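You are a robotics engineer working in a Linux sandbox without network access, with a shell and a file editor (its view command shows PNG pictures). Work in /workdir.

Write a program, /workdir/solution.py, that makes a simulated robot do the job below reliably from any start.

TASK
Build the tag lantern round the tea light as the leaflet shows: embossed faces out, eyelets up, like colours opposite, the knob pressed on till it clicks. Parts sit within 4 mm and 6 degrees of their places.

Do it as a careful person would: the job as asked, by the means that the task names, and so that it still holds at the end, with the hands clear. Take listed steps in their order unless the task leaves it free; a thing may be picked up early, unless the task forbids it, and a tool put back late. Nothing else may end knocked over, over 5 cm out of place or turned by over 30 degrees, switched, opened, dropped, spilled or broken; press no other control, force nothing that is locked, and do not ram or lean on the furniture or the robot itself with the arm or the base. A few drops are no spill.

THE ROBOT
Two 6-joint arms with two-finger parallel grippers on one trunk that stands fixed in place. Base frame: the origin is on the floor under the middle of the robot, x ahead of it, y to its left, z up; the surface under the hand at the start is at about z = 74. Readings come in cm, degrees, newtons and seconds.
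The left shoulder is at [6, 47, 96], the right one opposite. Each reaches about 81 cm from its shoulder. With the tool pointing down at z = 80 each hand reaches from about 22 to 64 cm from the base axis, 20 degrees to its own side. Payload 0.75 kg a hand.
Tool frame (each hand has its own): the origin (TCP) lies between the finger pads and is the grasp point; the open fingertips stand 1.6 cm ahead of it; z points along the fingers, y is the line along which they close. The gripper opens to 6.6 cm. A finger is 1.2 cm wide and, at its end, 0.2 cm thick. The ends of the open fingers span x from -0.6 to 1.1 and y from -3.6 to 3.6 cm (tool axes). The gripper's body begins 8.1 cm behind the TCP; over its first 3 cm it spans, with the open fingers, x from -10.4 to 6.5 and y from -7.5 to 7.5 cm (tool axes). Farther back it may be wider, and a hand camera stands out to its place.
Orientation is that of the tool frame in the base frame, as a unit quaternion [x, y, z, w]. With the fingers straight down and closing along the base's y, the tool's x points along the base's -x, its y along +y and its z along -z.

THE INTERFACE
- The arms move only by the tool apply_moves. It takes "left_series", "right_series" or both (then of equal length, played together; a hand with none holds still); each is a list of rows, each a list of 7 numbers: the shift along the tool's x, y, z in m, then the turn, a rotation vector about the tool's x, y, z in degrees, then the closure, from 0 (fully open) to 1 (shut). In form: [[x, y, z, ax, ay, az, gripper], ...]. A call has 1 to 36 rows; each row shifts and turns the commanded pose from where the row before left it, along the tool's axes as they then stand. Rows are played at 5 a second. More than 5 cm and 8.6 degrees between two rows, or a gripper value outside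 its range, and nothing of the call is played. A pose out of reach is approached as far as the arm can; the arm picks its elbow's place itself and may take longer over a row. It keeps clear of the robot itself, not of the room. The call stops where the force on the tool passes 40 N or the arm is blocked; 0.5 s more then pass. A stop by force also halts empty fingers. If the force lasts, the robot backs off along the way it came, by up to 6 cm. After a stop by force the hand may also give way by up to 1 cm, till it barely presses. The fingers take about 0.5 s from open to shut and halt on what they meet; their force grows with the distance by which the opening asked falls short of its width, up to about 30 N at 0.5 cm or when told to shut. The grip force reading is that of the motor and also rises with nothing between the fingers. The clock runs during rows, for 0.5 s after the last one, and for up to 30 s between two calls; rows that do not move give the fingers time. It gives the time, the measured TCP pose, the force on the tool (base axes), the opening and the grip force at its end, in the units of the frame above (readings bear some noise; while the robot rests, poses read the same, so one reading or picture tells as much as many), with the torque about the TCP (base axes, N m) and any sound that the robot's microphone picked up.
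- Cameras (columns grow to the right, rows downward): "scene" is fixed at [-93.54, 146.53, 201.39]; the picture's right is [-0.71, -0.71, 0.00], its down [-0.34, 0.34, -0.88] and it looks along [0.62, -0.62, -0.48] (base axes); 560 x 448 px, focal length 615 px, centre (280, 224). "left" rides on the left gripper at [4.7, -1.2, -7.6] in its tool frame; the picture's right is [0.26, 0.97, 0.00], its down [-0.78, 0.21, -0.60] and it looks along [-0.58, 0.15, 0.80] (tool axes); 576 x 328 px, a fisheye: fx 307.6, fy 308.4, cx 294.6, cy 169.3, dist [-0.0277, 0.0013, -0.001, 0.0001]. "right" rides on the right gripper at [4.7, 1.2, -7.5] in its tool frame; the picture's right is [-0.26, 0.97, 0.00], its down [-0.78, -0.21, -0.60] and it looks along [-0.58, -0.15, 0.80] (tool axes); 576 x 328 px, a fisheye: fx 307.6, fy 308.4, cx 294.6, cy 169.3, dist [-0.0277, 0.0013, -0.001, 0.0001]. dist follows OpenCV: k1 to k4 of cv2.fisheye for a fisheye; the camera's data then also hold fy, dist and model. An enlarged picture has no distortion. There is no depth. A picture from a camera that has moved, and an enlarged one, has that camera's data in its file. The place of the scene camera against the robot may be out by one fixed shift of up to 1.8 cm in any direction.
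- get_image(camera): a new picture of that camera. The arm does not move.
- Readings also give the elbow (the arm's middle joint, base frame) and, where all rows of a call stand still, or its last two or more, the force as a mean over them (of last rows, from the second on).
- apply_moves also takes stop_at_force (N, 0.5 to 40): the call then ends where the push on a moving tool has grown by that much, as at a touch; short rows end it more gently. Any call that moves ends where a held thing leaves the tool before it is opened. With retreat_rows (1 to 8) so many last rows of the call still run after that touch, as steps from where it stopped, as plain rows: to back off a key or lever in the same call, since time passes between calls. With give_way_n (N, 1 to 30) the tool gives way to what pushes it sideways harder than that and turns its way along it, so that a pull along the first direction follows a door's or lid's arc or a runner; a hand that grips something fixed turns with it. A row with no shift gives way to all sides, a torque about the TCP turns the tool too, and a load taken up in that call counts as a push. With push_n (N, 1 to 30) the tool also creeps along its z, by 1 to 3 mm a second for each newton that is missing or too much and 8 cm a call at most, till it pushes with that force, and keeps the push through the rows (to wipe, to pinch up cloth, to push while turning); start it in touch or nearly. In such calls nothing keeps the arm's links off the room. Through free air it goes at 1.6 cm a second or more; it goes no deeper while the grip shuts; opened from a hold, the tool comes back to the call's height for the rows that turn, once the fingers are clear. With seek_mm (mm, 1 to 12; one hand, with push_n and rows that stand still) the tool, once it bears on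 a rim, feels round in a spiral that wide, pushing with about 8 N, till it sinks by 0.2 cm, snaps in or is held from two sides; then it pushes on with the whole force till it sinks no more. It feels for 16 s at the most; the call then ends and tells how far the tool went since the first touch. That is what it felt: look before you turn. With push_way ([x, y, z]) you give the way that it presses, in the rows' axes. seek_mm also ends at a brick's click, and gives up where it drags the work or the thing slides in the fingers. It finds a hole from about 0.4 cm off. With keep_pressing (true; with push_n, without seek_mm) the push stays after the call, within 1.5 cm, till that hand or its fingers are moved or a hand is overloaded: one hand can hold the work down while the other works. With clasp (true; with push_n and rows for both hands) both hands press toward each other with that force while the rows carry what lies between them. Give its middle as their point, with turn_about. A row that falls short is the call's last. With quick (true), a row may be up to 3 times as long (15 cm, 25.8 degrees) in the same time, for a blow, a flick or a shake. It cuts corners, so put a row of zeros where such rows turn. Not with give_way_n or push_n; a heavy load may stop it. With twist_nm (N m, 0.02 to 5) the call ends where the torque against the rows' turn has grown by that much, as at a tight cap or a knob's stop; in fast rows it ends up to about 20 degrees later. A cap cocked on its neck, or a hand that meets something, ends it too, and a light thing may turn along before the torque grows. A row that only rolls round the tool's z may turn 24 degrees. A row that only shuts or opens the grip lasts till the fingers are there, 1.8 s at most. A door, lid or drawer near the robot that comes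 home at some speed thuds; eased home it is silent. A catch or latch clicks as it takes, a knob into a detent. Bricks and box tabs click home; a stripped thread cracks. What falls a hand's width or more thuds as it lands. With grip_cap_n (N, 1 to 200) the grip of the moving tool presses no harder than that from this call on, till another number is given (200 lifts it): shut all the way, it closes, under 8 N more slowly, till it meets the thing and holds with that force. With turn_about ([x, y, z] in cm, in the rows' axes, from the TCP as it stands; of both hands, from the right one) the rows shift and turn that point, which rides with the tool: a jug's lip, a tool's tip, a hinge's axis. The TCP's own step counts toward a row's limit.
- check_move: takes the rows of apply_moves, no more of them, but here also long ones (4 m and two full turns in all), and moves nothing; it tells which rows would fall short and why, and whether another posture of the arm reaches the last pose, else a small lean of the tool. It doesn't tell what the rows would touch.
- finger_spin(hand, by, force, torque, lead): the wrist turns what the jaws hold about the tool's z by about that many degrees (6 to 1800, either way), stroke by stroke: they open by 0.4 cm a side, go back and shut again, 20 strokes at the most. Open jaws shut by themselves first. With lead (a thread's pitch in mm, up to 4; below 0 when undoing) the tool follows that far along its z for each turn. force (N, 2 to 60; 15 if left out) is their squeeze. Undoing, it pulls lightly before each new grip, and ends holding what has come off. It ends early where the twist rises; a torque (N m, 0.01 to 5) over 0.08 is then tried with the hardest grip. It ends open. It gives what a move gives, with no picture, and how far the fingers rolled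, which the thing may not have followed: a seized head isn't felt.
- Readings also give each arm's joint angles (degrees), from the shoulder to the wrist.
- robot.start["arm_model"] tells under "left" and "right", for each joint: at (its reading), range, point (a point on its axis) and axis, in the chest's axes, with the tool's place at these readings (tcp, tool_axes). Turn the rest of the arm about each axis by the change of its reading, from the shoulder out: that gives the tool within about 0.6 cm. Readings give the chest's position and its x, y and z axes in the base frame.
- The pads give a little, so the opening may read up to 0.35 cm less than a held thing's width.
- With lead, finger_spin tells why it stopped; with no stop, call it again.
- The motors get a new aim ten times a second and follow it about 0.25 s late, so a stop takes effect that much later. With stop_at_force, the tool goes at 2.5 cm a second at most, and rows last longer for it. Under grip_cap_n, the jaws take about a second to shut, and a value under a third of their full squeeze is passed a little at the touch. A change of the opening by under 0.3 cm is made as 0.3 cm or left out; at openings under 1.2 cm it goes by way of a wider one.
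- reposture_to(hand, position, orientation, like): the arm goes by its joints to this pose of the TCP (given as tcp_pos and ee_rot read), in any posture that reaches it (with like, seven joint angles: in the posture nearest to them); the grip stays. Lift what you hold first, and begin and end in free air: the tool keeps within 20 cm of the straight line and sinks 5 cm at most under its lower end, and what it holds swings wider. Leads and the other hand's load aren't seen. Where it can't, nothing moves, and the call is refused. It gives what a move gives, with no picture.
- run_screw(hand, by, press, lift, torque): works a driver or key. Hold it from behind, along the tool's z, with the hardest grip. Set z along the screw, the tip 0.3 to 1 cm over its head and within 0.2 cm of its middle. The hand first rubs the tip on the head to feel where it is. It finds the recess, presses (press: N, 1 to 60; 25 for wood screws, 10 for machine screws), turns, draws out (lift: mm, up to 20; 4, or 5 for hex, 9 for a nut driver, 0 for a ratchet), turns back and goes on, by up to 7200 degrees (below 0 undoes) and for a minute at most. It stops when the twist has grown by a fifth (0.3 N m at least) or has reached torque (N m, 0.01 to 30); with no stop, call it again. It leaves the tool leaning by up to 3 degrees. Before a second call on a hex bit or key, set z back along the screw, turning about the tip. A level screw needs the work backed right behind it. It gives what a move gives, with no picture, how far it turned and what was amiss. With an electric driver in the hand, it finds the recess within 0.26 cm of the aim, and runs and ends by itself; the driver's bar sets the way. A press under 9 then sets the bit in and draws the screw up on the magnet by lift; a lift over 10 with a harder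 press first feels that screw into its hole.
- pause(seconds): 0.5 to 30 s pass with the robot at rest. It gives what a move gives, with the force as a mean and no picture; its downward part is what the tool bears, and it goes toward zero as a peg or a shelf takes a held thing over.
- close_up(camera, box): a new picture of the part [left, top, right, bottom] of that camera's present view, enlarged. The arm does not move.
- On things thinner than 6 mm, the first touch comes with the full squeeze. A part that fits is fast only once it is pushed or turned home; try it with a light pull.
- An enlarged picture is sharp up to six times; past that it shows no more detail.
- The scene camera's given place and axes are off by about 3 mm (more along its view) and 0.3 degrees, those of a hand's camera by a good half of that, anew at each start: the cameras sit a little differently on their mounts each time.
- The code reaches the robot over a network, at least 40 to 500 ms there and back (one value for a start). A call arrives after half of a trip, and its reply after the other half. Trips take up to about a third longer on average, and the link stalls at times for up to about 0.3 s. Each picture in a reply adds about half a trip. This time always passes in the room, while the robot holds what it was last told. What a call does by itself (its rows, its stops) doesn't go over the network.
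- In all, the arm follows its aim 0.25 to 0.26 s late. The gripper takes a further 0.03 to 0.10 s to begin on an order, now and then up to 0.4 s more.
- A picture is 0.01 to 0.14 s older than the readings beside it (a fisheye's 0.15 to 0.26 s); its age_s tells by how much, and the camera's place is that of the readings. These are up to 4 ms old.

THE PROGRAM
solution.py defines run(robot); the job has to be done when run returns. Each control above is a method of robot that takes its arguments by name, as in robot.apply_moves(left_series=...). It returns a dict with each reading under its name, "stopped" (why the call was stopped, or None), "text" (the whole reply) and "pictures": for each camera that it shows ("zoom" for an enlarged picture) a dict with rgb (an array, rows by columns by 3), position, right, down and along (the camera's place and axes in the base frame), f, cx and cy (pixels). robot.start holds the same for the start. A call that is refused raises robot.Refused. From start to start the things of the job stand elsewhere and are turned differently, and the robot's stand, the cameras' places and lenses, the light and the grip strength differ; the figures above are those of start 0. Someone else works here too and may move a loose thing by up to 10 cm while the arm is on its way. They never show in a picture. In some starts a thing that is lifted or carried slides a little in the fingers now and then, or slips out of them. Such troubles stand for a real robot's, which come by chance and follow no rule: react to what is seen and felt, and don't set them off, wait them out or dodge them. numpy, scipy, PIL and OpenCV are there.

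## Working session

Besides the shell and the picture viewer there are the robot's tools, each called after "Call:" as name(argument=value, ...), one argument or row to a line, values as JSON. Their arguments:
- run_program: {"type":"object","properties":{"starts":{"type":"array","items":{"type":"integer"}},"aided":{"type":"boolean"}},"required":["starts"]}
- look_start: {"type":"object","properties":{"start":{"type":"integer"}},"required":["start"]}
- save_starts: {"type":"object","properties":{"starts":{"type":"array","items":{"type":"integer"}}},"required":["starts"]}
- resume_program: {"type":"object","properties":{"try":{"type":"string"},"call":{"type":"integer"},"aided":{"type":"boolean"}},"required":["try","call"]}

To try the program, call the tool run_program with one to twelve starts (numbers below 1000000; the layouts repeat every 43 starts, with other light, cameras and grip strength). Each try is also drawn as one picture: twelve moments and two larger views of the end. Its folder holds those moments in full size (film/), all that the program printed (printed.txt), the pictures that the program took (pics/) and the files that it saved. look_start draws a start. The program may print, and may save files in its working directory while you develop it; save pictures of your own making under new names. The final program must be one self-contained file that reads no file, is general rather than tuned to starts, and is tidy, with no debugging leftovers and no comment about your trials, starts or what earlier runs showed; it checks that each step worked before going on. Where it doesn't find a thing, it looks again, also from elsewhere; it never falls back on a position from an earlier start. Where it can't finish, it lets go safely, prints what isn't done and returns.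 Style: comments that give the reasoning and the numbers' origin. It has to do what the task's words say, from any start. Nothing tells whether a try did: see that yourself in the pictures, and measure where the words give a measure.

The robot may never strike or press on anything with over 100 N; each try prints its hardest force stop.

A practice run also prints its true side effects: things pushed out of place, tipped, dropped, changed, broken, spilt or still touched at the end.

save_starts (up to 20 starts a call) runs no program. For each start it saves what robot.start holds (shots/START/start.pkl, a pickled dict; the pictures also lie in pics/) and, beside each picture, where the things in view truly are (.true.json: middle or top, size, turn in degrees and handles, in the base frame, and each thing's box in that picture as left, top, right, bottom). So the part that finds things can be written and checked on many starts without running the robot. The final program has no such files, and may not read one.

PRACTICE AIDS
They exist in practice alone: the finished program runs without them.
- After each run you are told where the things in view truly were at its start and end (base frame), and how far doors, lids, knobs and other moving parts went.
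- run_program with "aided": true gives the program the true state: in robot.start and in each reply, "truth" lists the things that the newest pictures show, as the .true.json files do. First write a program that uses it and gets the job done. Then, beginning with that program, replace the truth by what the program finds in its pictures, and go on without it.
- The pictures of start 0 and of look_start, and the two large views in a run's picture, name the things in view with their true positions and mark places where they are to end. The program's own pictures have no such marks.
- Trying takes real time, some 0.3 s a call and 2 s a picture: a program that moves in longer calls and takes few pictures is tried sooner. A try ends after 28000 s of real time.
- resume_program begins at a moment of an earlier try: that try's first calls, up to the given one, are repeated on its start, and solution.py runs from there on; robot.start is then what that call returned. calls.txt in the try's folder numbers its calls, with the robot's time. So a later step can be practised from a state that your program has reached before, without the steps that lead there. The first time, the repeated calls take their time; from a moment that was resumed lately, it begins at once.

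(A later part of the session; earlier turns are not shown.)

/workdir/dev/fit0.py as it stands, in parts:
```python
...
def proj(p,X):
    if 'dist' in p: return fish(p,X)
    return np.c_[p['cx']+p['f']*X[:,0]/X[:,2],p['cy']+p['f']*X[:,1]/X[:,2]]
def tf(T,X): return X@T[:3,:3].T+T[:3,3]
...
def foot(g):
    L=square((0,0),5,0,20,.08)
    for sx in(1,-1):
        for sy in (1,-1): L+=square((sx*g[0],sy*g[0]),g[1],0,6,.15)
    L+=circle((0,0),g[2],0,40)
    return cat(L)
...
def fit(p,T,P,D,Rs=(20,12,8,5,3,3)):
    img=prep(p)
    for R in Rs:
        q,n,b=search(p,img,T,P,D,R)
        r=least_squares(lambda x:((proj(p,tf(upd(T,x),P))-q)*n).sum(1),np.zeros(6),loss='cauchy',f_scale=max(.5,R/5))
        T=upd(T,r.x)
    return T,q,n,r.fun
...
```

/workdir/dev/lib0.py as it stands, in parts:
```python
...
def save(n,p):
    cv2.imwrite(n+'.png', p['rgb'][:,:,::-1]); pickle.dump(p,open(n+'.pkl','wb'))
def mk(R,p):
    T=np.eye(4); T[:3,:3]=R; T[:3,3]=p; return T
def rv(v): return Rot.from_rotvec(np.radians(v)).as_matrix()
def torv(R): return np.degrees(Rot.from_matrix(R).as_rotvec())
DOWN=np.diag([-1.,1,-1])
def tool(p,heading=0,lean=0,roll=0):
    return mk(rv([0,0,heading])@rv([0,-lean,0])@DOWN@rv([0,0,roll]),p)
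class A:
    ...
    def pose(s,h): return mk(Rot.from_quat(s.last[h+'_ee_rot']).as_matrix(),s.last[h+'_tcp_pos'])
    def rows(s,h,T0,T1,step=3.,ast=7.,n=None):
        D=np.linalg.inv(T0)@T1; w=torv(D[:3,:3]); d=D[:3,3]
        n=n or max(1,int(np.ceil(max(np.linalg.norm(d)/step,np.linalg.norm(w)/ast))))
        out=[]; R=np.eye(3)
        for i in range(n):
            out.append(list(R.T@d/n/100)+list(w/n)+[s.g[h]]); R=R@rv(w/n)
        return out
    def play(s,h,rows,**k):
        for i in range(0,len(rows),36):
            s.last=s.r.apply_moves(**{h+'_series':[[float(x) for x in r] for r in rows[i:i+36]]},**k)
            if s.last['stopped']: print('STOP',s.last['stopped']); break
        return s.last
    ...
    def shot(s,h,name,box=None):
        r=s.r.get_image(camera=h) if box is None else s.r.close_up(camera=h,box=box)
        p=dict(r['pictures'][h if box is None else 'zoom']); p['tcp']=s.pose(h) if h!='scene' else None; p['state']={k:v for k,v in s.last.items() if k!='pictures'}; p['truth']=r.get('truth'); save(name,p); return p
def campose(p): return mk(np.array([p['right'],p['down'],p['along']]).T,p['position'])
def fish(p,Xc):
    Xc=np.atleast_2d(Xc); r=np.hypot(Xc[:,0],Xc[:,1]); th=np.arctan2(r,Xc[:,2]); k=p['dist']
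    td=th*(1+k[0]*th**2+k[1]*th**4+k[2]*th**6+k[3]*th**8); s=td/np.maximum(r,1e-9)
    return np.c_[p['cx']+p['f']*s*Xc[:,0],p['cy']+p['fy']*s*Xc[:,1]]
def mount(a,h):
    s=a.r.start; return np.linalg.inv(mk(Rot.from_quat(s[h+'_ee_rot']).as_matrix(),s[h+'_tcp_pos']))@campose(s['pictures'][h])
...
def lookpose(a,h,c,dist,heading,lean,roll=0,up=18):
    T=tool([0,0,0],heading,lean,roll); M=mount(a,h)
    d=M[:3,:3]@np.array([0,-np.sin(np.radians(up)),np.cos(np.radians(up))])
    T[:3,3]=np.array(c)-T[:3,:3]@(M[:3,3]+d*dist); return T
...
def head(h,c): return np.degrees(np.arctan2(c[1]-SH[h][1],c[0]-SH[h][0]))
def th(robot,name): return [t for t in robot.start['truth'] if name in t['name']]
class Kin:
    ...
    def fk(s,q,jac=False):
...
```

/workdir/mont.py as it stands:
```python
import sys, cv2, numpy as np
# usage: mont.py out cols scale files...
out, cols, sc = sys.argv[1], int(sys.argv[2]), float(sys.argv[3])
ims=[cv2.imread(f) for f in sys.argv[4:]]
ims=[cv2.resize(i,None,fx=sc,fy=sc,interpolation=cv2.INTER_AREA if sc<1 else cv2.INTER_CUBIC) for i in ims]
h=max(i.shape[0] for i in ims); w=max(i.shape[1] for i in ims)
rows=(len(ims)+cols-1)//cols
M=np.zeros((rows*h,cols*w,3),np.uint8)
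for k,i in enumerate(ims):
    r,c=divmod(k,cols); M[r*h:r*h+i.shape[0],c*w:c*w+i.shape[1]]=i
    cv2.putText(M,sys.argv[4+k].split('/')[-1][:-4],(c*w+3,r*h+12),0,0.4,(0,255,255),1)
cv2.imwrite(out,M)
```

```bash
cd /workdir; cat > dev/lib1.py <<'EOF'
import sys; sys.path.insert(0,'/workdir/dev')
from fit0 import *
LOG=open('log.txt','w')
def log(*a): print(*a,file=LOG,flush=True)
def perr(A,B): return np.r_[A[:3,3]-B[:3,3],torv(A[:3,:3]@B[:3,:3].T)]
class B(A):
    def __init__(s,robot):
        A.__init__(s,robot); s.K={h:Kin(robot.start['arm_model'][h]) for h in s.g}; s.off={h:np.zeros(6) for h in s.g}; s.obs={h:[] for h in s.g}
        s.M={h:mount(s,h) for h in s.g}
    def q(s,h): return np.array(s.last[h+'_joint angles'])[Kin.J]
    def true(s,h): K=s.K[h]; q=s.q(h); return K.fk(q+s.off[h])@np.linalg.inv(K.fk(q))@s.pose(h)
    def ik(s,h,T,q=None):
        K=s.K[h]; q=s.q(h) if q is None else q
        for i in range(60):
            P,J=K.fk(q,True); e=perr(T,P); d=J.T@np.linalg.solve(J@J.T+1e-4*np.eye(6),e); q=q+d*min(1,10/max(1e-9,abs(d).max()))
            if abs(e).max()<1e-3: break
        return q
    def toread(s,h,T):
        q=s.ik(h,T); return s.K[h].fk(q-s.off[h])@np.linalg.inv(s.K[h].fk(q))@T
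    def to(s,h,T,it=2,**k):
        R=s.toread(h,T)
        for i in range(it): s.play(h,s.rows(h,s.pose(h),R),**k)
        log('to',s.last['time_s'],h,T[:3,3],'err',perr(s.true(h),T),'F',s.last[h+'_contact_force'],s.q(h),s.last[h+'_opening'],s.last['stopped'])
    def grip(s,h,g,**k):
        s.g[h]=g; s.play(h,[[0]*6+[g]]*2,**k); log('grip',h,g,s.last[h+'_opening'],s.last[h+'_grasp_force'])
    def box(s,h,c,rad):
        x=np.linalg.inv(s.true(h)@s.M[h])@np.r_[c,1]; p=s.r.start['pictures'][h]
        u,v=fish(p,x[:3])[0]; r=max(48,p['f']*rad/np.linalg.norm(x[:3]))
        return [int(max(0,u-r)),int(max(0,v-r)),int(min(576,u+r)),int(min(328,v+r))]
    def zoom(s,h,name,c,rad):
        p=s.shot(h,name,s.box(h,c,rad)); p['C']=s.true(h)@s.M[h]; save(name,p); return p
    def szoom(s,name,c,r=46):
        p=s.r.start['pictures']['scene']; u,v=proj(p,tf(np.linalg.inv(campose(p)),np.array([c],float)))[0]
        return s.shot('scene',name,[int(u-r),int(v-r*.8),int(u+r),int(v+r*.8)])
    def seefoot(s,h,W,name='foot',wide=8):
        p=s.zoom(h,name,W[:3,3],9); P,D=foot([3.15,.825,2]); T=np.linalg.inv(p['C'])@W
        gm=cv2.GaussianBlur(np.sqrt(p['rgb'].astype('f4')).mean(2),(0,0),3); G=np.hypot(cv2.Sobel(gm,-1,1,0),cv2.Sobel(gm,-1,0,1)); G=np.minimum(G,np.percentile(G,97))
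        best=(-1,)
        for ax in np.arange(-wide,wide+.1,.4):
            for ay in np.arange(-wide,wide+.1,.4):
              for az in (-3,0,3):
                T2=mk(rv([ax,ay,az]),[0,0,0])@T; u=np.clip(proj(p,tf(T2,P)).astype(int),0,575); sc=G[u[:,1],u[:,0]].sum()
                if sc>best[0]: best=(sc,T2)
        return fit(p,best[1],P,D)[0]
    def calib(s,h,W):
        c=W[:3,3]; H=head(h,c); K=s.K[h]
        for dist,dh,lean in [(28,0,15),(25,20,30),(25,-20,20)]:
            s.to(h,lookpose(s,h,c,dist,H+dh,lean),1); T=s.seefoot(h,W)
            s.obs[h].append((s.q(h),s.pose(h),W@np.linalg.inv(T)@np.linalg.inv(s.M[h])))
        f=lambda x:np.r_[np.concatenate([perr(K.fk(q+x)@np.linalg.inv(K.fk(q))@R,T)/[.2,.2,.3,.3,.3,.3] for q,R,T in s.obs[h]]),x/4]
        s.off[h]=least_squares(f,np.zeros(6)).x; log('off',h,s.off[h])
park={'left':tool([32,40,105],-20,0),'right':tool([32,-40,105],20,0)}
EOF
cat > solution.py <<'EOF'
import sys; sys.path.insert(0,'/workdir/dev')
from lib1 import *
def run(robot):
    a=B(robot); f=th(robot,'foot')[0]; W=mk(rv([0,0,f['yaw']]),f['centre'][:2]+[76.2])
    a.to('left',park['left'],1); a.calib('right',W); a.to('right',park['right'],1); a.calib('left',W); a.to('left',park['left'],1)
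    ps=th(robot,'post'); p=ps[0]; c=np.array(p['centre']); top=c+[0,0,5.9]; H=p['yaw']+90
    for k,(dh,lean) in enumerate([(0,0),(-20,25)]):
        a.to('left',lookpose(a,'left',top,13,H+dh,lean,0,up=14)); a.zoom('left','ptop%d'%k,top,1)
    a.grip('left',0.45)
    G=tool(c+[0,0,4.3],H,40); a.to('left',G@mk(np.eye(3),[0,0,-6])); a.to('left',G); a.shot('left','g0'); a.grip('left',1); a.shot('left','g1'); a.szoom('sg1',top)
    G[2,3]+=6; a.to('left',G,1); a.szoom('sg2',c+[0,0,-1.5]); G[2,3]+=10; a.to('left',G,1)
    G=tool([42,10,103],-60,40); a.to('left',G); b=G[:3,3]-[0,0,11]
    for k,(d,hd,lean) in enumerate([(14,70,45),(14,70,70),(14,50,60)]):
        a.to('right',lookpose(a,'right',b,d,hd,lean,0,up=14)); a.zoom('right','pbot%d'%k,b,1); a.shot('right','pw%d'%k)
    a.shot('scene','s1')
    a.to('right',park['right'],1)
EOF
```

```text
(no output)
```

Call:
run_program(
  starts=[10],
  aided=true,
)

```text
start 10: the program ran to its end; ended at 54 s after 49 calls; force stops 0; side effects: lantern post is still touched; picture: runs/009_start10/film.png
truly, at the start (base frame, cm): lantern foot middle [38.7, -4.3, 75.1], turned 88.0 degrees; battery tea light middle [45.5, 23.1, 76.6], turned 59.0 degrees; grooved post middle [56.0, 34.8, 81.5], turned -86.0 degrees; grooved post middle [56.4, 28.8, 81.5], turned -86.0 degrees; grooved post middle [56.8, 22.8, 81.5], turned -86.0 degrees; grooved post middle [57.2, 16.9, 81.5], turned -86.0 degrees; pink pierced tag middle [49.0, -23.0, 80.2], turned -90.0 degrees; teal pierced tag middle [49.0, -34.0, 80.2], turned -90.0 degrees; pink pierced tag middle [55.0, -34.0, 80.2], turned -90.0 degrees; teal pierced tag middle [55.0, -23.0, 80.2], turned -90.0 degrees; lantern top frame middle [42.4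, 37.7, 75.6], turned -155.0 degrees; copper roof middle [33.8, -32.2, 77.5], turned -159.0 degrees; roof knob middle [42.0, -48.1, 75.0], turned -8.0 degrees; lantern tag board middle [45.0, -28.5, 75.5], turned -90.0 degrees; lantern post board middle [48.1, 25.3, 75.1], turned -86.0 degrees; lantern leaflet middle [76.7, -5.0, 87.3], turned -92.0 degrees
truly, at the end (base frame, cm): lantern foot middle [38.7, -4.3, 75.1], turned 88.0 degrees; battery tea light middle [45.5, 23.1, 76.6], turned 59.0 degrees; grooved post middle [42.0, 9.7, 98.9], turned -150.0 degrees; grooved post middle [56.4, 28.8, 81.5], turned -86.0 degrees; grooved post middle [56.8, 22.8, 81.5], turned -86.0 degrees; grooved post middle [57.2, 16.9, 81.5], turned -86.0 degrees; pink pierced tag middle [49.0, -23.0, 80.2], turned -90.0 degrees; teal pierced tag middle [49.0, -34.0, 80.2], turned -90.0 degrees; pink pierced tag middle [55.0, -34.0, 80.2], turned -90.0 degrees; teal pierced tag middle [55.0, -23.0, 80.2], turned -90.0 degrees; lantern top frame middle [42.4, 37.7, 75.6], turned -155.0 degrees; copper roof middle [33.8, -32.2, 77.5], turned -159.0 degrees; roof knob middle [42.0, -48.1, 75.0], turned -8.0 degrees; lantern tag board middle [45.0, -28.5, 75.5], turned -90.0 degrees; lantern post board middle [48.1, 25.3, 75.1], turned -86.0 degrees; lantern leaflet middle [76.7, -5.0, 87.3], turned -92.0 degrees
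```

```bash
cd /workdir/runs/009_start10; grep -E "off|grip" log.txt; python3 - <<'EOF'
import cv2,numpy as np
for n in ['ptop0','ptop1','pbot0','pbot1','pbot2','sg1','sg2']:
    i=cv2.imread(n+'.png'); cv2.imwrite(n+'b.png',((i/255.)**.55*255).astype('u1'))
EOF
python3 ../../mont.py /tmp/a.png 4 0.75 ptop0b.png ptop1b.png pbot0b.png pbot1b.png sg1b.png sg2b.png g0.png g1.png pw1.png s1.png
```

```text
off right [-2.06  0.93 -1.39  2.45  3.97 -3.66]
off left [ 0.58  0.21 -0.33 -1.91  0.84  0.59]
grip left 0.45 3.58 0.0
grip left 1 1.5 33.2
```

View /tmp/a.png

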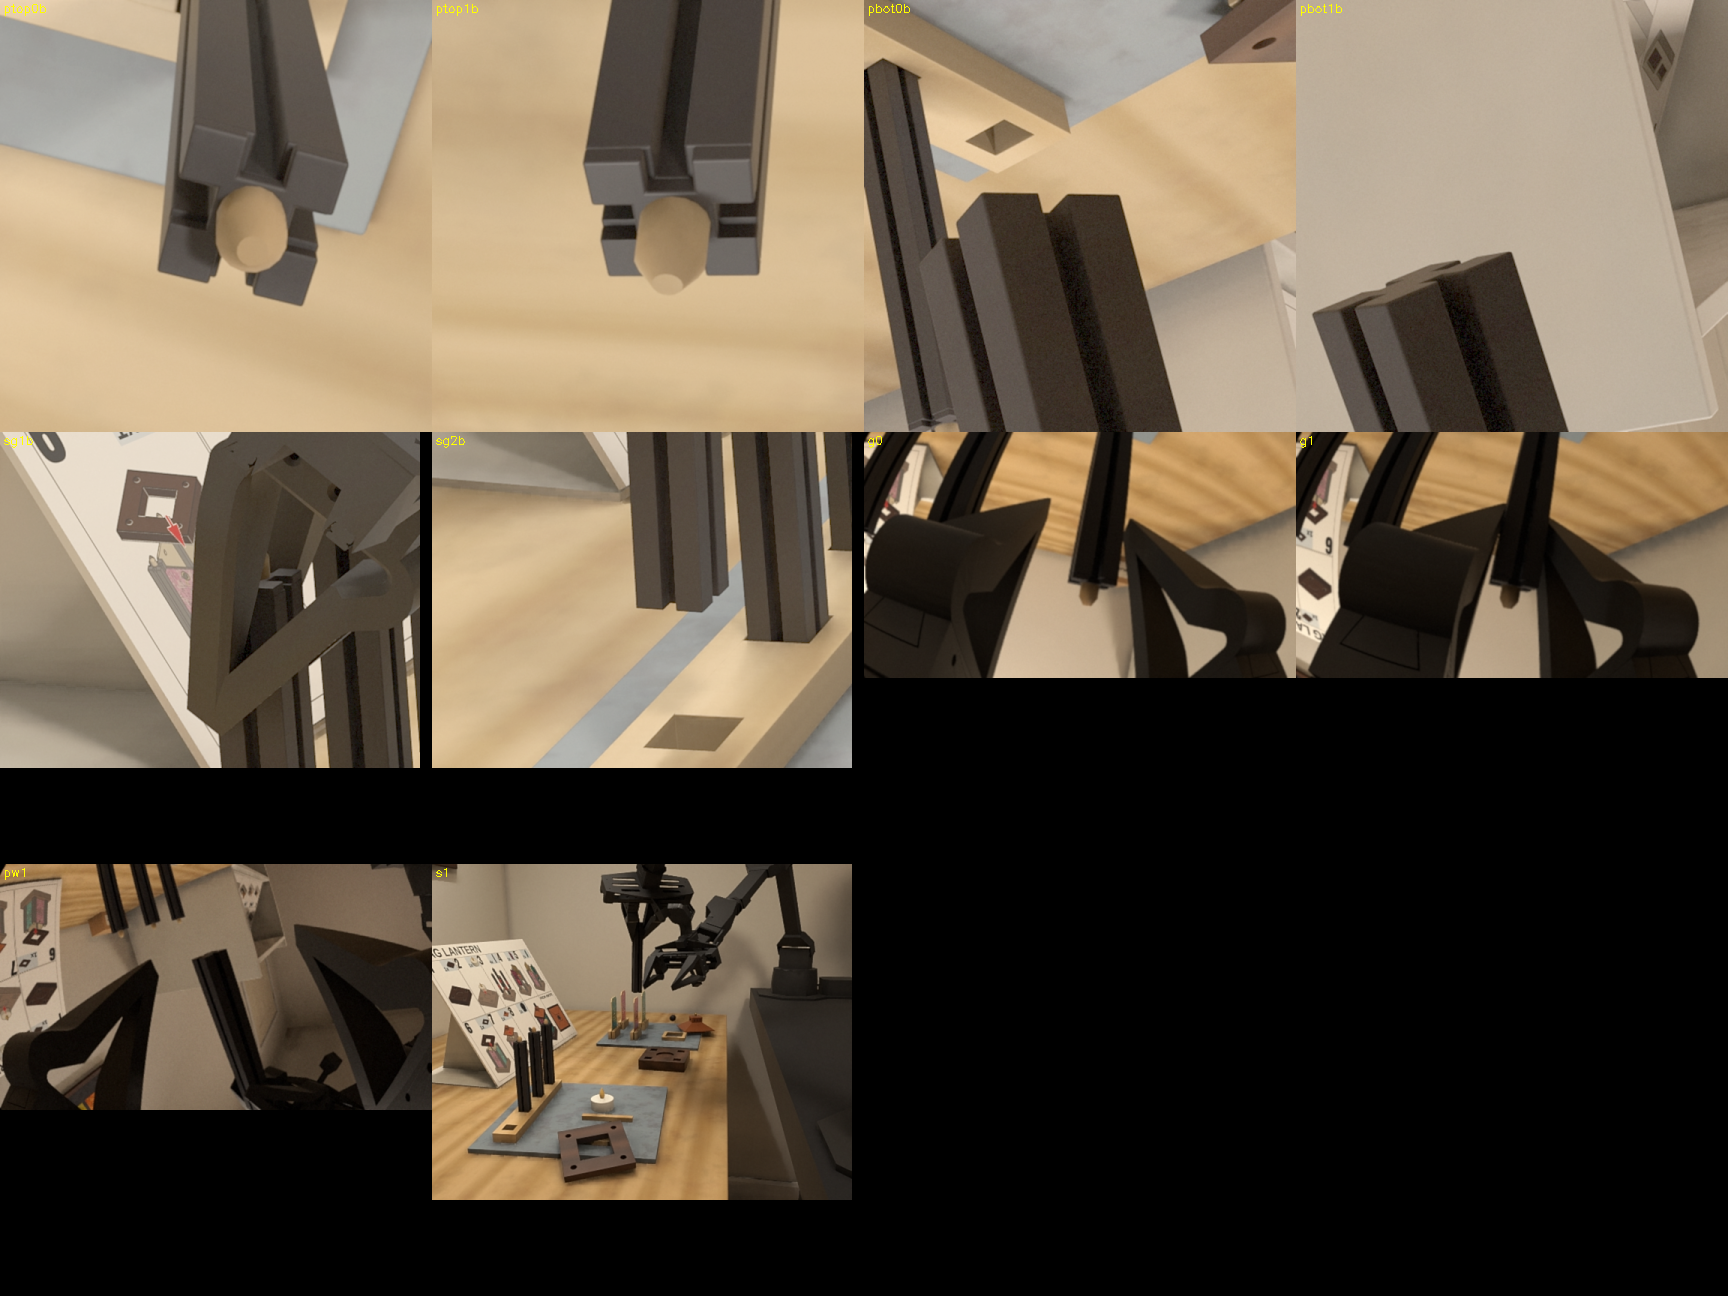

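```bash
cd /workdir; cat > solution.py <<'EOF'
import sys; sys.path.insert(0,'/workdir/dev')
from lib1 import *
def run(robot):
    a=B(robot); f=th(robot,'foot')[0]; W=mk(rv([0,0,f['yaw']]),f['centre'][:2]+[76.2]); h='left'; K=a.K[h]
    a.to('right',park['right'],1)
    C=mk(DOWN,a.pose(h)[:3,3]); log('start',a.pose(h))
    def cmd(T,**k):
        nonlocal C
        a.play(h,a.rows(h,C,T,**k)); C=T
    T=lookpose(a,h,W[:3,3],19,-75,35,up=14); cmd(T)
    Tf=a.seefoot(h,W); P,D=foot([3.15,.825,2]); 
    q0=a.ik(h,T); F0=K.fk(q0); out=[]; box=a.box(h,W[:3,3],10); prev=a.pose(h)
    for j,st in enumerate([.12,.15,.2,.35,.35,.35]):
        q=q0.copy()
        for sg in [1]*8+[-1]*16+[1]*8:
            q[j]+=sg*st; cmd(K.fk(q)@np.linalg.inv(F0)@T)
            p=robot.close_up(camera=h,box=box)['pictures']['zoom']
            Tf=np.linalg.inv(a.pose(h)@a.M[h])@prev@a.M[h]@Tf; prev=a.pose(h)
            Tf=fit(p,Tf,P,D,(12,6,3,3))[0]
            out.append((j,q.copy(),C,a.q(h),a.pose(h),W@np.linalg.inv(Tf)@np.linalg.inv(a.M[h]),a.last[h+'_contact_force'],a.last[h+'_ft_torque']))
    pickle.dump((out,K),open('out.pkl','wb'))
EOF
```

```text
(no output)
```

Call:
run_program(
  starts=[10,8],
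  aided=true,
)

```text
start 10: the program ran to its end; ended at 180 s after 387 calls; force stops 0; side effects: none; picture: runs/010_start10/film.png
truly, at the start (base frame, cm): lantern foot middle [38.7, -4.3, 75.1], turned 88.0 degrees; battery tea light middle [45.5, 23.1, 76.6], turned 59.0 degrees; grooved post middle [56.0, 34.8, 81.5], turned -86.0 degrees; grooved post middle [56.4, 28.8, 81.5], turned -86.0 degrees; grooved post middle [56.8, 22.8, 81.5], turned -86.0 degrees; grooved post middle [57.2, 16.9, 81.5], turned -86.0 degrees; pink pierced tag middle [49.0, -23.0, 80.2], turned -90.0 degrees; teal pierced tag middle [49.0, -34.0, 80.2], turned -90.0 degrees; pink pierced tag middle [55.0, -34.0, 80.2], turned -90.0 degrees; teal pierced tag middle [55.0, -23.0, 80.2], turned -90.0 degrees; lantern top frame middle [42.4, 37.7, 75.6], turned -155.0 degrees; copper roof middle [33.8, -32.2, 77.5], turned -159.0 degrees; roof knob middle [42.0, -48.1, 75.0], turned -8.0 degrees; lantern tag board middle [45.0, -28.5, 75.5], turned -90.0 degrees; lantern post board middle [48.1, 25.3, 75.1], turned -86.0 degrees; lantern leaflet middle [76.7, -5.0, 87.3], turned -92.0 degrees
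truly, at the end (base frame, cm): lantern foot middle [38.7, -4.3, 75.1], turned 88.0 degrees; battery tea light middle [45.5, 23.1, 76.6], turned 59.0 degrees; grooved post middle [56.0, 34.8, 81.5], turned -86.0 degrees; grooved post middle [56.4, 28.8, 81.5], turned -86.0 degrees; grooved post middle [56.8, 22.8, 81.5], turned -86.0 degrees; grooved post middle [57.2, 16.9, 81.5], turned -86.0 degrees; pink pierced tag middle [49.0, -23.0, 80.2], turned -90.0 degrees; teal pierced tag middle [49.0, -34.0, 80.2], turned -90.0 degrees; pink pierced tag middle [55.0, -34.0, 80.2], turned -90.0 degrees; teal pierced tag middle [55.0, -23.0, 80.2], turned -90.0 degrees; lantern top frame middle [42.4, 37.7, 75.6], turned -155.0 degrees; copper roof middle [33.8, -32.2, 77.5], turned -159.0 degrees; roof knob middle [42.0, -48.1, 75.0], turned -8.0 degrees; lantern post board middle [48.1, 25.3, 75.1], turned -86.0 degrees; lantern tag board middle [45.0, -28.5, 75.5], turned -90.0 degrees; lantern leaflet middle [76.7, -5.0, 87.3], turned -92.0 degrees

start 8: the program ran to its end; ended at 249 s after 387 calls; force stops 0; side effects: none; picture: runs/010_start8/film.png
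truly, at the start (base frame, cm): lantern foot middle [42.7, -2.7, 75.1], turned -85.0 degrees; battery tea light middle [57.3, 16.8, 76.6], turned -106.0 degrees; grooved post middle [53.0, 32.0, 81.5], turned -90.0 degrees; grooved post middle [52.9, 26.0, 81.5], turned -90.0 degrees; grooved post middle [52.9, 20.0, 81.5], turned -90.0 degrees; grooved post middle [52.8, 14.0, 81.5], turned -90.0 degrees; pink pierced tag middle [49.7, -22.6, 80.2], turned -90.0 degrees; teal pierced tag middle [49.6, -33.6, 80.2], turned -90.0 degrees; pink pierced tag middle [55.6, -33.6, 80.2], turned -90.0 degrees; teal pierced tag middle [55.7, -22.6, 80.2], turned -90.0 degrees; lantern top frame middle [40.8, 32.3, 76.1], turned -109.0 degrees; copper roof middle [34.1, -16.4, 77.4], turned -83.0 degrees; roof knob middle [46.2, -32.1, 75.9], turned -11.0 degrees; lantern post board middle [44.4, 23.1, 75.1], turned -90.0 degrees; lantern tag board middle [45.6, -28.0, 75.5], turned -90.0 degrees
truly, at the end (base frame, cm): lantern foot middle [42.7, -2.7, 75.1], turned -85.0 degrees; battery tea light middle [57.3, 16.8, 76.6], turned -106.0 degrees; grooved post middle [53.0, 32.0, 81.5], turned -90.0 degrees; grooved post middle [52.9, 26.0, 81.5], turned -90.0 degrees; grooved post middle [52.9, 20.0, 81.5], turned -90.0 degrees; grooved post middle [52.8, 14.0, 81.5], turned -90.0 degrees; pink pierced tag middle [49.7, -22.6, 80.2], turned -90.0 degrees; teal pierced tag middle [49.6, -33.6, 80.2], turned -90.0 degrees; pink pierced tag middle [55.6, -33.6, 80.2], turned -90.0 degrees; teal pierced tag middle [55.7, -22.6, 80.2], turned -90.0 degrees; lantern top frame middle [40.8, 32.3, 76.1], turned -109.0 degrees; copper roof middle [34.1, -16.4, 77.4], turned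 -83.0 degrees; roof knob middle [46.2, -32.1, 75.9], turned -11.0 degrees; lantern post board middle [44.4, 23.1, 75.1], turned -90.0 degrees; lantern tag board middle [45.6, -28.0, 75.5], turned -90.0 degrees; lantern leaflet middle [73.3, -6.2, 87.3], turned -93.0 degrees
```

```bash
cd /workdir; python3 -c "import matplotlib; print(matplotlib.__version__)"; cat > dev/a4.py <<'EOF'
from lib1 import *
def plot(series,w=290,h=200,title=''):
    im=np.full((h,w,3),255,'u1'); al=np.concatenate(series); lo,hi=al.min(),al.max(); 
    for s,c in zip(series,[(0,0,0),(255,0,0),(0,0,255),(0,160,0)]):
        P=np.c_[np.linspace(5,w-5,len(s)),h-8-(s-lo)/(hi-lo+1e-9)*(h-25)].astype('i4'); cv2.polylines(im,[P],False,c,1,cv2.LINE_AA)
    cv2.putText(im,'%s %.2f..%.2f'%(title,lo,hi),(3,12),0,.4,(0,0,0)); return im
if __name__=='__main__':
  rows=[]
  for r in ['010_start10','010_start8']:
    out,K=pickle.load(open(f'runs/{r}/out.pkl','rb'))
    q0=out[0][3]; J=K.fk(q0,True)[1]; Ji=np.linalg.inv(J)
    c=np.array([Ji@perr(o[2],out[-1][2]) for o in out]); m=np.array([Ji@perr(o[4],out[-1][2]) for o in out]); t=np.array([Ji@perr(o[5],out[-1][2]) for o in out]); t-=(t-m).mean(0)
    rows.append(np.hstack([plot([c[32*j:32*j+32,j],m[32*j:32*j+32,j],t[32*j:32*j+32,j]],title='q%d'%j) for j in range(6)]))
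    rows.append(np.hstack([plot([c[:,j],m[:,j],t[:,j]],title='all q%d'%j) for j in range(6)]))
  cv2.imwrite('/tmp/a.png',np.vstack(rows))
EOF
python3 dev/a4.py
```

```text
Traceback (most recent call last):
  File "<string>", line 1, in <module>
    import matplotlib; print(matplotlib.__version__)
    ^^^^^^^^^^^^^^^^^
ModuleNotFoundError: No module named 'matplotlib'
```

View /tmp/a.png

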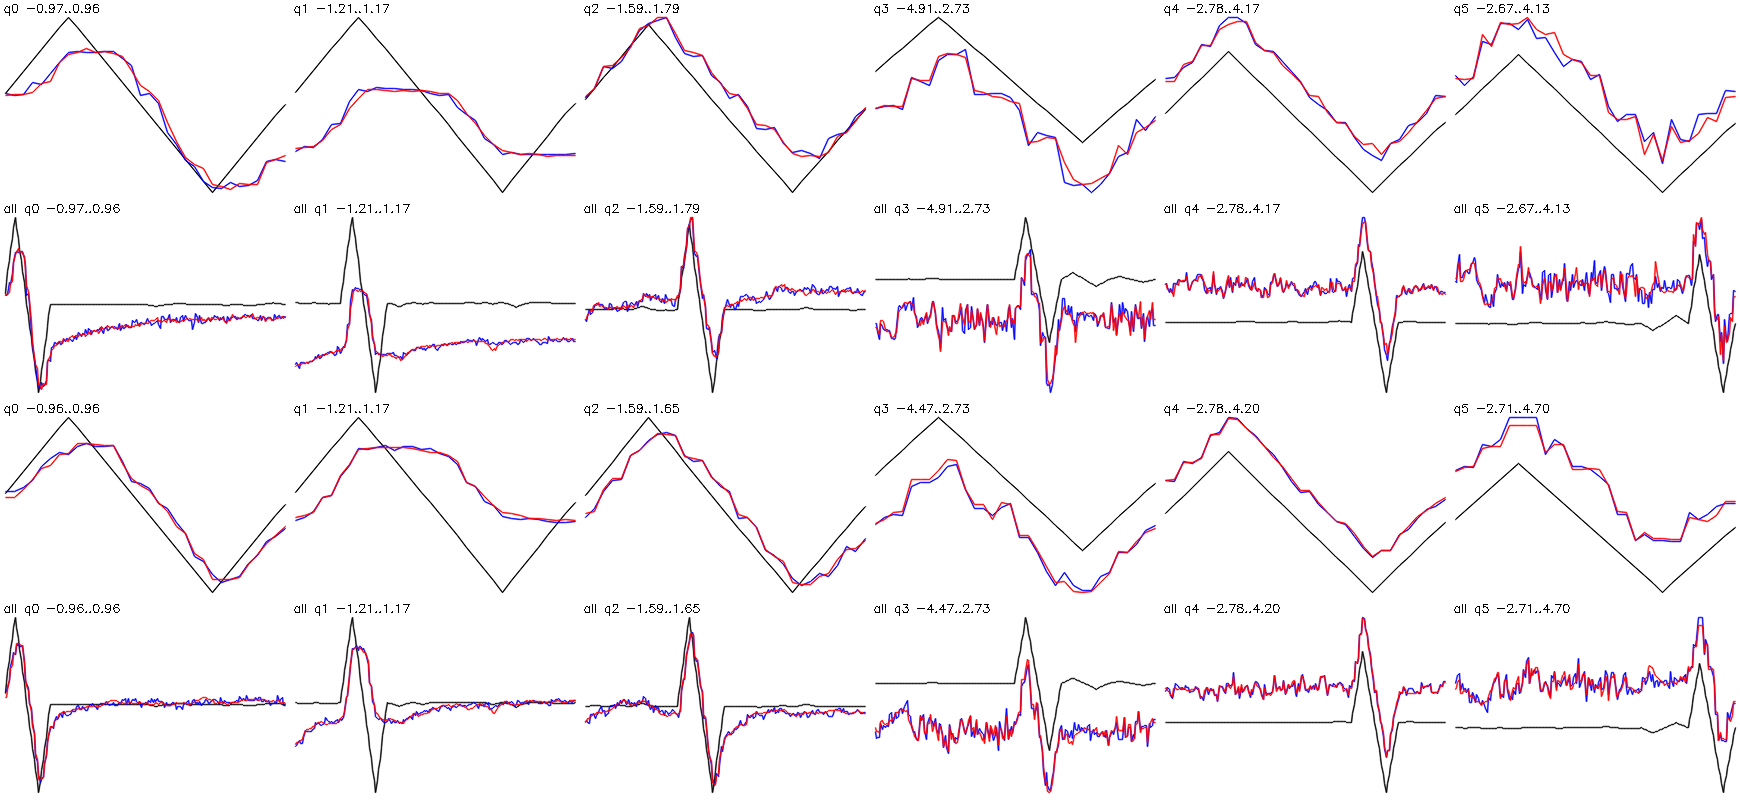

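```bash
cd /workdir; cat > solution.py <<'EOF'
import sys; sys.path.insert(0,'/workdir/dev')
from lib1 import *
def run(robot):
    a=B(robot); f=th(robot,'foot')[0]; W=mk(rv([0,0,f['yaw']]),f['centre'][:2]+[76.2]); h='right'
    a.to('left',park['left'],1); a.calib(h,W); a.grip(h,1); a.shot(h,'closed')
    c=W[:3,3]; G=tool(c+[0,0,4],head(h,c),30); a.to(h,G); a.szoom('s0',c); G[2,3]-=2.7; G=G@mk(np.eye(3),[0,0,0]); G[:3,3]-=G[:3,2]*[1,1,0]*1.6
    a.to(h,G); G[2,3]-=.8; a.to(h,G,1); a.szoom('s1',c)
    for k in range(4):
        G[0,3]-=3.5; a.to(h,G,1,step=1); log([t for t in robot.get_image(camera='scene')['truth'] if 'foot' in t['name']])
    a.szoom('s2',c-[14,0,0]); G[2,3]+=12; a.to(h,G,1); a.to(h,park[h],1)
    h='left'; p=robot.start['pictures']['scene']
    for g in (0,1):
      a.grip(h,g)
      for roll in (0,90):
        c=np.array([38,22,91.]); d=c-p['position']; T=tool(c,np.degrees(np.arctan2(d[1],d[0]))+roll,0); a.to(h,T)
        s=a.szoom('grip%d_%d'%(g,roll),c+[0,0,7],150); s['T']=a.true(h); save('grip%d_%d'%(g,roll),s)
EOF
```

```text
(no output)
```

Call:
run_program(
  starts=[4],
  aided=true,
)

```text
start 4: the program ran to its end; ended at 46 s after 41 calls; force stops 0; side effects: none; picture: runs/011_start4/film.png
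truly, at the start (base frame, cm): lantern foot middle [50.0, -4.3, 75.1], turned -173.0 degrees; battery tea light middle [34.0, 12.8, 76.3], turned -173.0 degrees; grooved post middle [56.6, 34.2, 81.5], turned -95.0 degrees; grooved post middle [56.2, 28.2, 81.5], turned -95.0 degrees; grooved post middle [55.7, 22.2, 81.5], turned -95.0 degrees; grooved post middle [55.2, 16.2, 81.5], turned -95.0 degrees; pink pierced tag middle [48.7, -21.8, 80.2], turned -95.0 degrees; teal pierced tag middle [47.7, -32.8, 80.2], turned -95.0 degrees; pink pierced tag middle [53.7, -33.3, 80.2], turned -95.0 degrees; teal pierced tag middle [54.7, -22.3, 80.2], turned -95.0 degrees; lantern top frame middle [48.5, 31.7, 76.0], turned -24.0 degrees; copper roof middle [30.3, -19.5, 77.1], turned -179.0 degrees; roof knob middle [40.0, -29.0, 75.9], turned 149.0 degrees; lantern tag board middle [44.2, -26.9, 75.5], turned -95.0 degrees; lantern post board middle [47.5, 25.9, 75.1], turned -95.0 degrees
truly, at the end (base frame, cm): lantern foot middle [32.9, -4.7, 75.1], turned -170.0 degrees; battery tea light middle [34.0, 12.8, 76.3], turned -173.0 degrees; grooved post middle [56.6, 34.2, 81.5], turned -95.0 degrees; grooved post middle [56.2, 28.2, 81.5], turned -95.0 degrees; grooved post middle [55.7, 22.2, 81.5], turned -95.0 degrees; grooved post middle [55.2, 16.2, 81.5], turned -95.0 degrees; pink pierced tag middle [48.7, -21.8, 80.2], turned -95.0 degrees; teal pierced tag middle [47.7, -32.8, 80.2], turned -95.0 degrees; pink pierced tag middle [53.7, -33.3, 80.2], turned -95.0 degrees; teal pierced tag middle [54.7, -22.3, 80.2], turned -95.0 degrees; lantern top frame middle [48.5, 31.7, 76.0], turned -24.0 degrees; copper roof middle [30.3, -19.5, 77.1], turned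 -179.0 degrees; roof knob middle [40.0, -29.0, 75.9], turned 149.0 degrees; lantern post board middle [47.5, 25.9, 75.1], turned -95.0 degrees; lantern tag board middle [44.2, -26.9, 75.5], turned -95.0 degrees
```

```bash
cd /workdir/runs/011_start4; grep -E "foot|to " log.txt | cut -c1-190 | tail -14; python3 - <<'EOF'
import sys; sys.path.insert(0,'/workdir/dev')
from fit0 import *
ims=[]
for n in ['grip0_0','grip1_0','grip0_90']:
    p=pickle.load(open(n+'.pkl','rb')); T=np.linalg.inv(campose(p))@p['T']; ppc=24
    a,z=np.meshgrid(np.arange(-12,12,1/ppc),np.arange(-20,4,1/ppc))
    X=np.stack([0*a,a,z] if n.endswith('_0') else [a,0*a,z],-1).reshape(-1,3)
    u=proj(p,tf(T,X)).reshape(a.shape+(2,)).astype('f4')
    o=cv2.remap(p['rgb'][:,:,::-1],u[...,0],u[...,1],cv2.INTER_CUBIC); o=((o/255.)**.5*255).astype('u1')
    o[::2*ppc,::4]=(0,255,0); o[::4,::2*ppc]=(0,255,0); o[20*ppc,::2]=(0,0,255); o[::2,12*ppc]=(0,0,255); ims.append(o)
cv2.imwrite('/tmp/a.png',np.hstack(ims))
EOF
```

```text
to 17.9 right [45.93 -4.86 76.7 ] err [ 2.27 -0.38  1.08  1.69 -1.85 -1.4 ] F [8.7, 4.9, 13.3] [45.  45.3 82.9 -4.3 20.2  8.1] 0.0 None
[{'name': 'lantern foot', 'centre': [48.8, -4.7, 75.1], 'size': [10.0, 10.0, 2.2], 'yaw': -173.0, 'tilt': 0, 'foot_top_z': [74.0, 76.2]}]
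to 19.4 right [42.43 -4.86 76.7 ] err [ 1.13 -0.09  1.04  1.08 -0.76 -1.08] F [10.9, 2.2, 18.2] [ 49.1  41.2  90.8 -11.   17.8  18. ] 0.0 None
[{'name': 'lantern foot', 'centre': [44.2, -4.3, 75.1], 'size': [10.0, 10.0, 2.2], 'yaw': -173.0, 'tilt': 0, 'foot_top_z': [74.0, 76.2]}]
to 20.6 right [38.93 -4.86 76.7 ] err [ 0.87  0.31  1.03  1.2  -0.34 -0.71] F [13.3, 5.5, 24.1] [ 53.   38.5  96.4 -18.4  15.9  28.5] 0.0 None
[{'name': 'lantern foot', 'centre': [40.5, -3.8, 75.1], 'size': [10.0, 10.0, 2.2], 'yaw': -172.0, 'tilt': 0, 'foot_top_z': [74.0, 76.2]}]
to 21.9 right [35.43 -4.86 76.7 ] err [ 0.55  0.47  1.01  1.6  -0.14 -0.12] F [14.1, 6.5, 29.0] [ 57.   35.8 102.2 -29.1  13.6  42.3] 0.0 None
[{'name': 'lantern foot', 'centre': [36.9, -3.5, 75.1], 'size': [10.0, 10.0, 2.2], 'yaw': -172.0, 'tilt': 0, 'foot_top_z': [74.0, 76.2]}]
to 23.7 right [35.43 -4.86 88.7 ] err [-4.3  -0.95 -6.25 -8.08  4.82  2.56] F [0.7, 0.1, -4.3] [ 61.4  27.  102.5 -14.2  32.3  27.3] 0.0 None
to 27.1 right [ 32. -40. 105.] err [-0.25  0.27 -0.03  1.33  0.51  0.39] F [-0.5, 0.9, -3.5] [ 14.6 -16.1 108.5   1.1  88.5  -3.5] 0.0 None
to 31.4 left [38. 22. 91.] err [-0.03  0.09 -0.03  0.15 -0.39  0.15] F [-4.9, 4.3, -1.5] [ 38.1  14.5 100.4  -0.4  65.  -32.2] 6.59 None
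to 35.7 left [38. 22. 91.] err [ 0.23 -0.38  0.11 -0.43 -0.19 -0.26] F [1.8, -1.0, 1.4] [38.1 15.1 99.2  0.3 65.4 57.2] 6.59 None
to 41.4 left [38. 22. 91.] err [-0.04  0.   -0.21  0.29  0.21 -0.11] F [3.6, -4.6, -1.3] [ 38.1  15.  100.   -0.1  65.4 -32.5] 0.0 None
to 45.7 left [38. 22. 91.] err [-0.05  0.01 -0.02 -0.23 -0.04  0.21] F [3.1, -1.5, -1.9] [ 38.   14.5 100.3   0.1  65.1  57.5] 0.0 None
```

View /tmp/a.png

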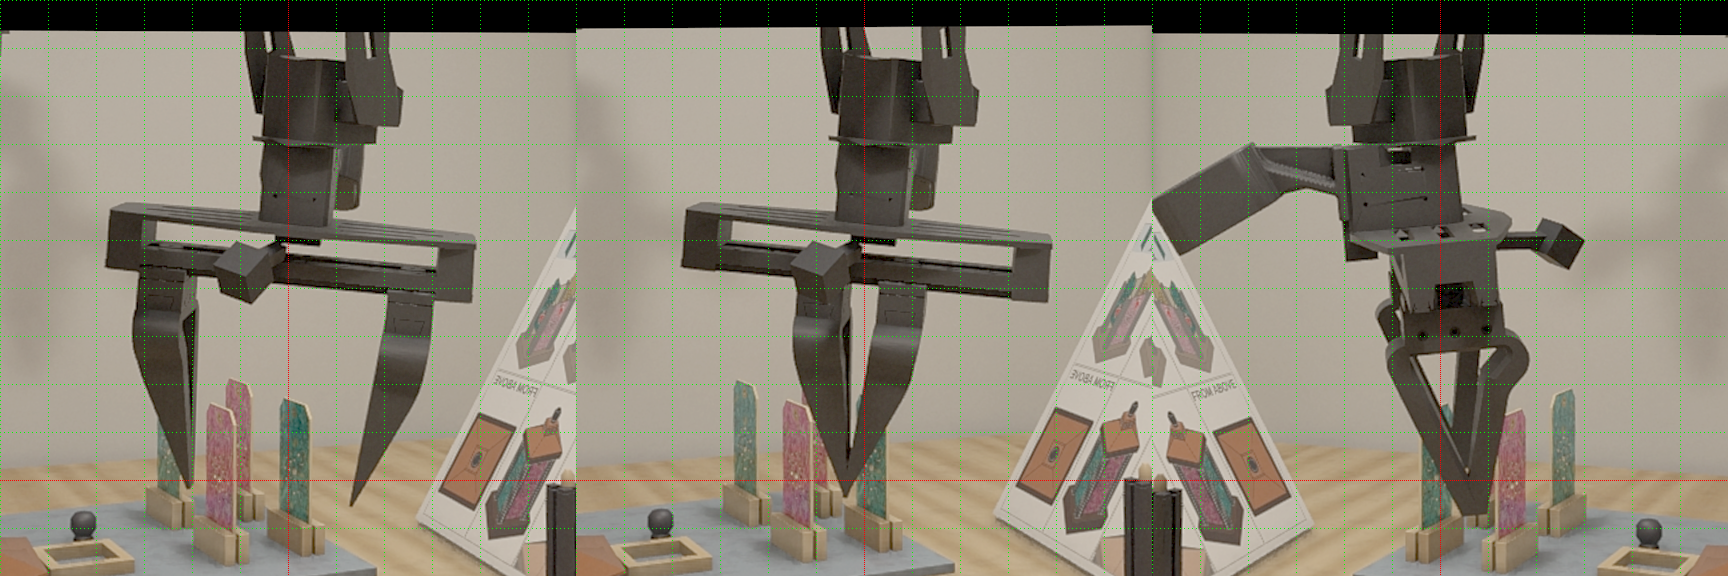

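```bash
cd /workdir; cat > dev/a5.py <<'EOF'
from lib1 import *
np.set_printoptions(precision=3)
for r in ['010_start10','010_start8']:
    out,K=pickle.load(open(f'runs/{r}/out.pkl','rb'))
    print(out[0][3])
    e=np.array([perr(o[4],o[2]) for o in out]); d=np.array([perr(o[5],o[4]) for o in out])
    for j in (3,4,5): print(j,'read-cmd std',e[32*j:32*j+32].std(0),'true-read std',d[32*j:32*j+32].std(0))
    print(np.round(e[160:176]*[10,10,10,1,1,1],2))
EOF
python3 dev/a5.py
```

```text
[ 50.7  28.9 101.   38.3  22.9 -57.1]
3 read-cmd std [0.05  0.064 0.07  0.267 0.194 0.211] true-read std [0.026 0.02  0.018 0.093 0.079 0.081]
4 read-cmd std [0.071 0.045 0.03  0.153 0.215 0.131] true-read std [0.036 0.027 0.024 0.07  0.105 0.109]
5 read-cmd std [0.045 0.041 0.031 0.152 0.225 0.194] true-read std [0.019 0.027 0.02  0.09  0.084 0.105]
[[-1.67  4.6   0.17  1.07  0.27 -0.48]
 [-2.87  3.9   0.47  0.7   0.66 -0.38]
 [-3.17  4.2   0.27  0.98  0.53 -0.83]
 [-3.17  4.5  -0.03  1.03  0.87 -0.27]
 [-2.67  4.1   0.37  0.93  0.52 -0.43]
 [-2.28  5.2  -0.23  1.23  0.36 -0.47]
 [-3.28  4.5   0.27  1.    0.75 -0.43]
 [-3.28  4.    0.67  0.75  0.69 -0.42]
 [-2.88  4.7   0.27  0.99  0.62 -0.29]
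 [-3.28  4.    0.57  0.68  1.   -0.08]
 [-3.47  4.6   0.17  0.91  1.03 -0.16]
 [-3.57  4.3   0.37  0.83  1.02 -0.24]
 [-3.37  4.8   0.07  0.94  0.83 -0.42]
 [-2.37  4.3   0.27  0.91  0.87 -0.08]
 [-2.77  5.   -0.23  1.17  0.69 -0.26]
 [-3.07  4.5   0.17  0.83  1.1   0.03]]
[ 45.3  31.3  96.8  39.3  26.8 -61.7]
3 read-cmd std [0.077 0.079 0.098 0.194 0.263 0.172] true-read std [0.016 0.011 0.012 0.052 0.054 0.057]
4 read-cmd std [0.081 0.034 0.015 0.088 0.206 0.151] true-read std [0.013 0.011 0.013 0.109 0.05  0.066]
5 read-cmd std [0.047 0.039 0.029 0.135 0.181 0.231] true-read std [0.013 0.011 0.017 0.054 0.046 0.041]
[[-2.67  2.49 -2.24  1.17  0.69 -0.26]
 [-2.97  2.39 -2.14  1.1   0.82 -0.32]
 [-2.97  2.39 -2.24  1.14  0.63 -0.61]
 [-3.57  2.49 -2.34  1.17  1.04 -0.32]
 [-3.27  2.29 -2.14  1.03  0.9  -0.37]
 [-3.07  1.59 -1.74  0.89  0.8  -0.27]
 [-2.97  2.69 -1.94  1.21  0.91 -0.29]
 [-2.97  2.69 -1.94  1.26  0.72 -0.58]
 [-2.97  2.69 -1.94  1.21  0.91 -0.29]
 [-2.97  2.69 -1.94  1.16  1.1  -0.  ]
 [-3.27  1.89 -1.94  0.88  0.88 -0.37]
 [-3.17  2.79 -2.34  1.18  0.94 -0.11]
 [-3.17  2.89 -2.34  1.14  1.08  0.02]
 [-3.37  2.29 -1.94  1.    0.93 -0.19]
 [-3.37  2.29 -1.94  0.95  1.12  0.1 ]
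 [-3.97  3.29 -3.04  1.35  1.25 -0.26]]
```

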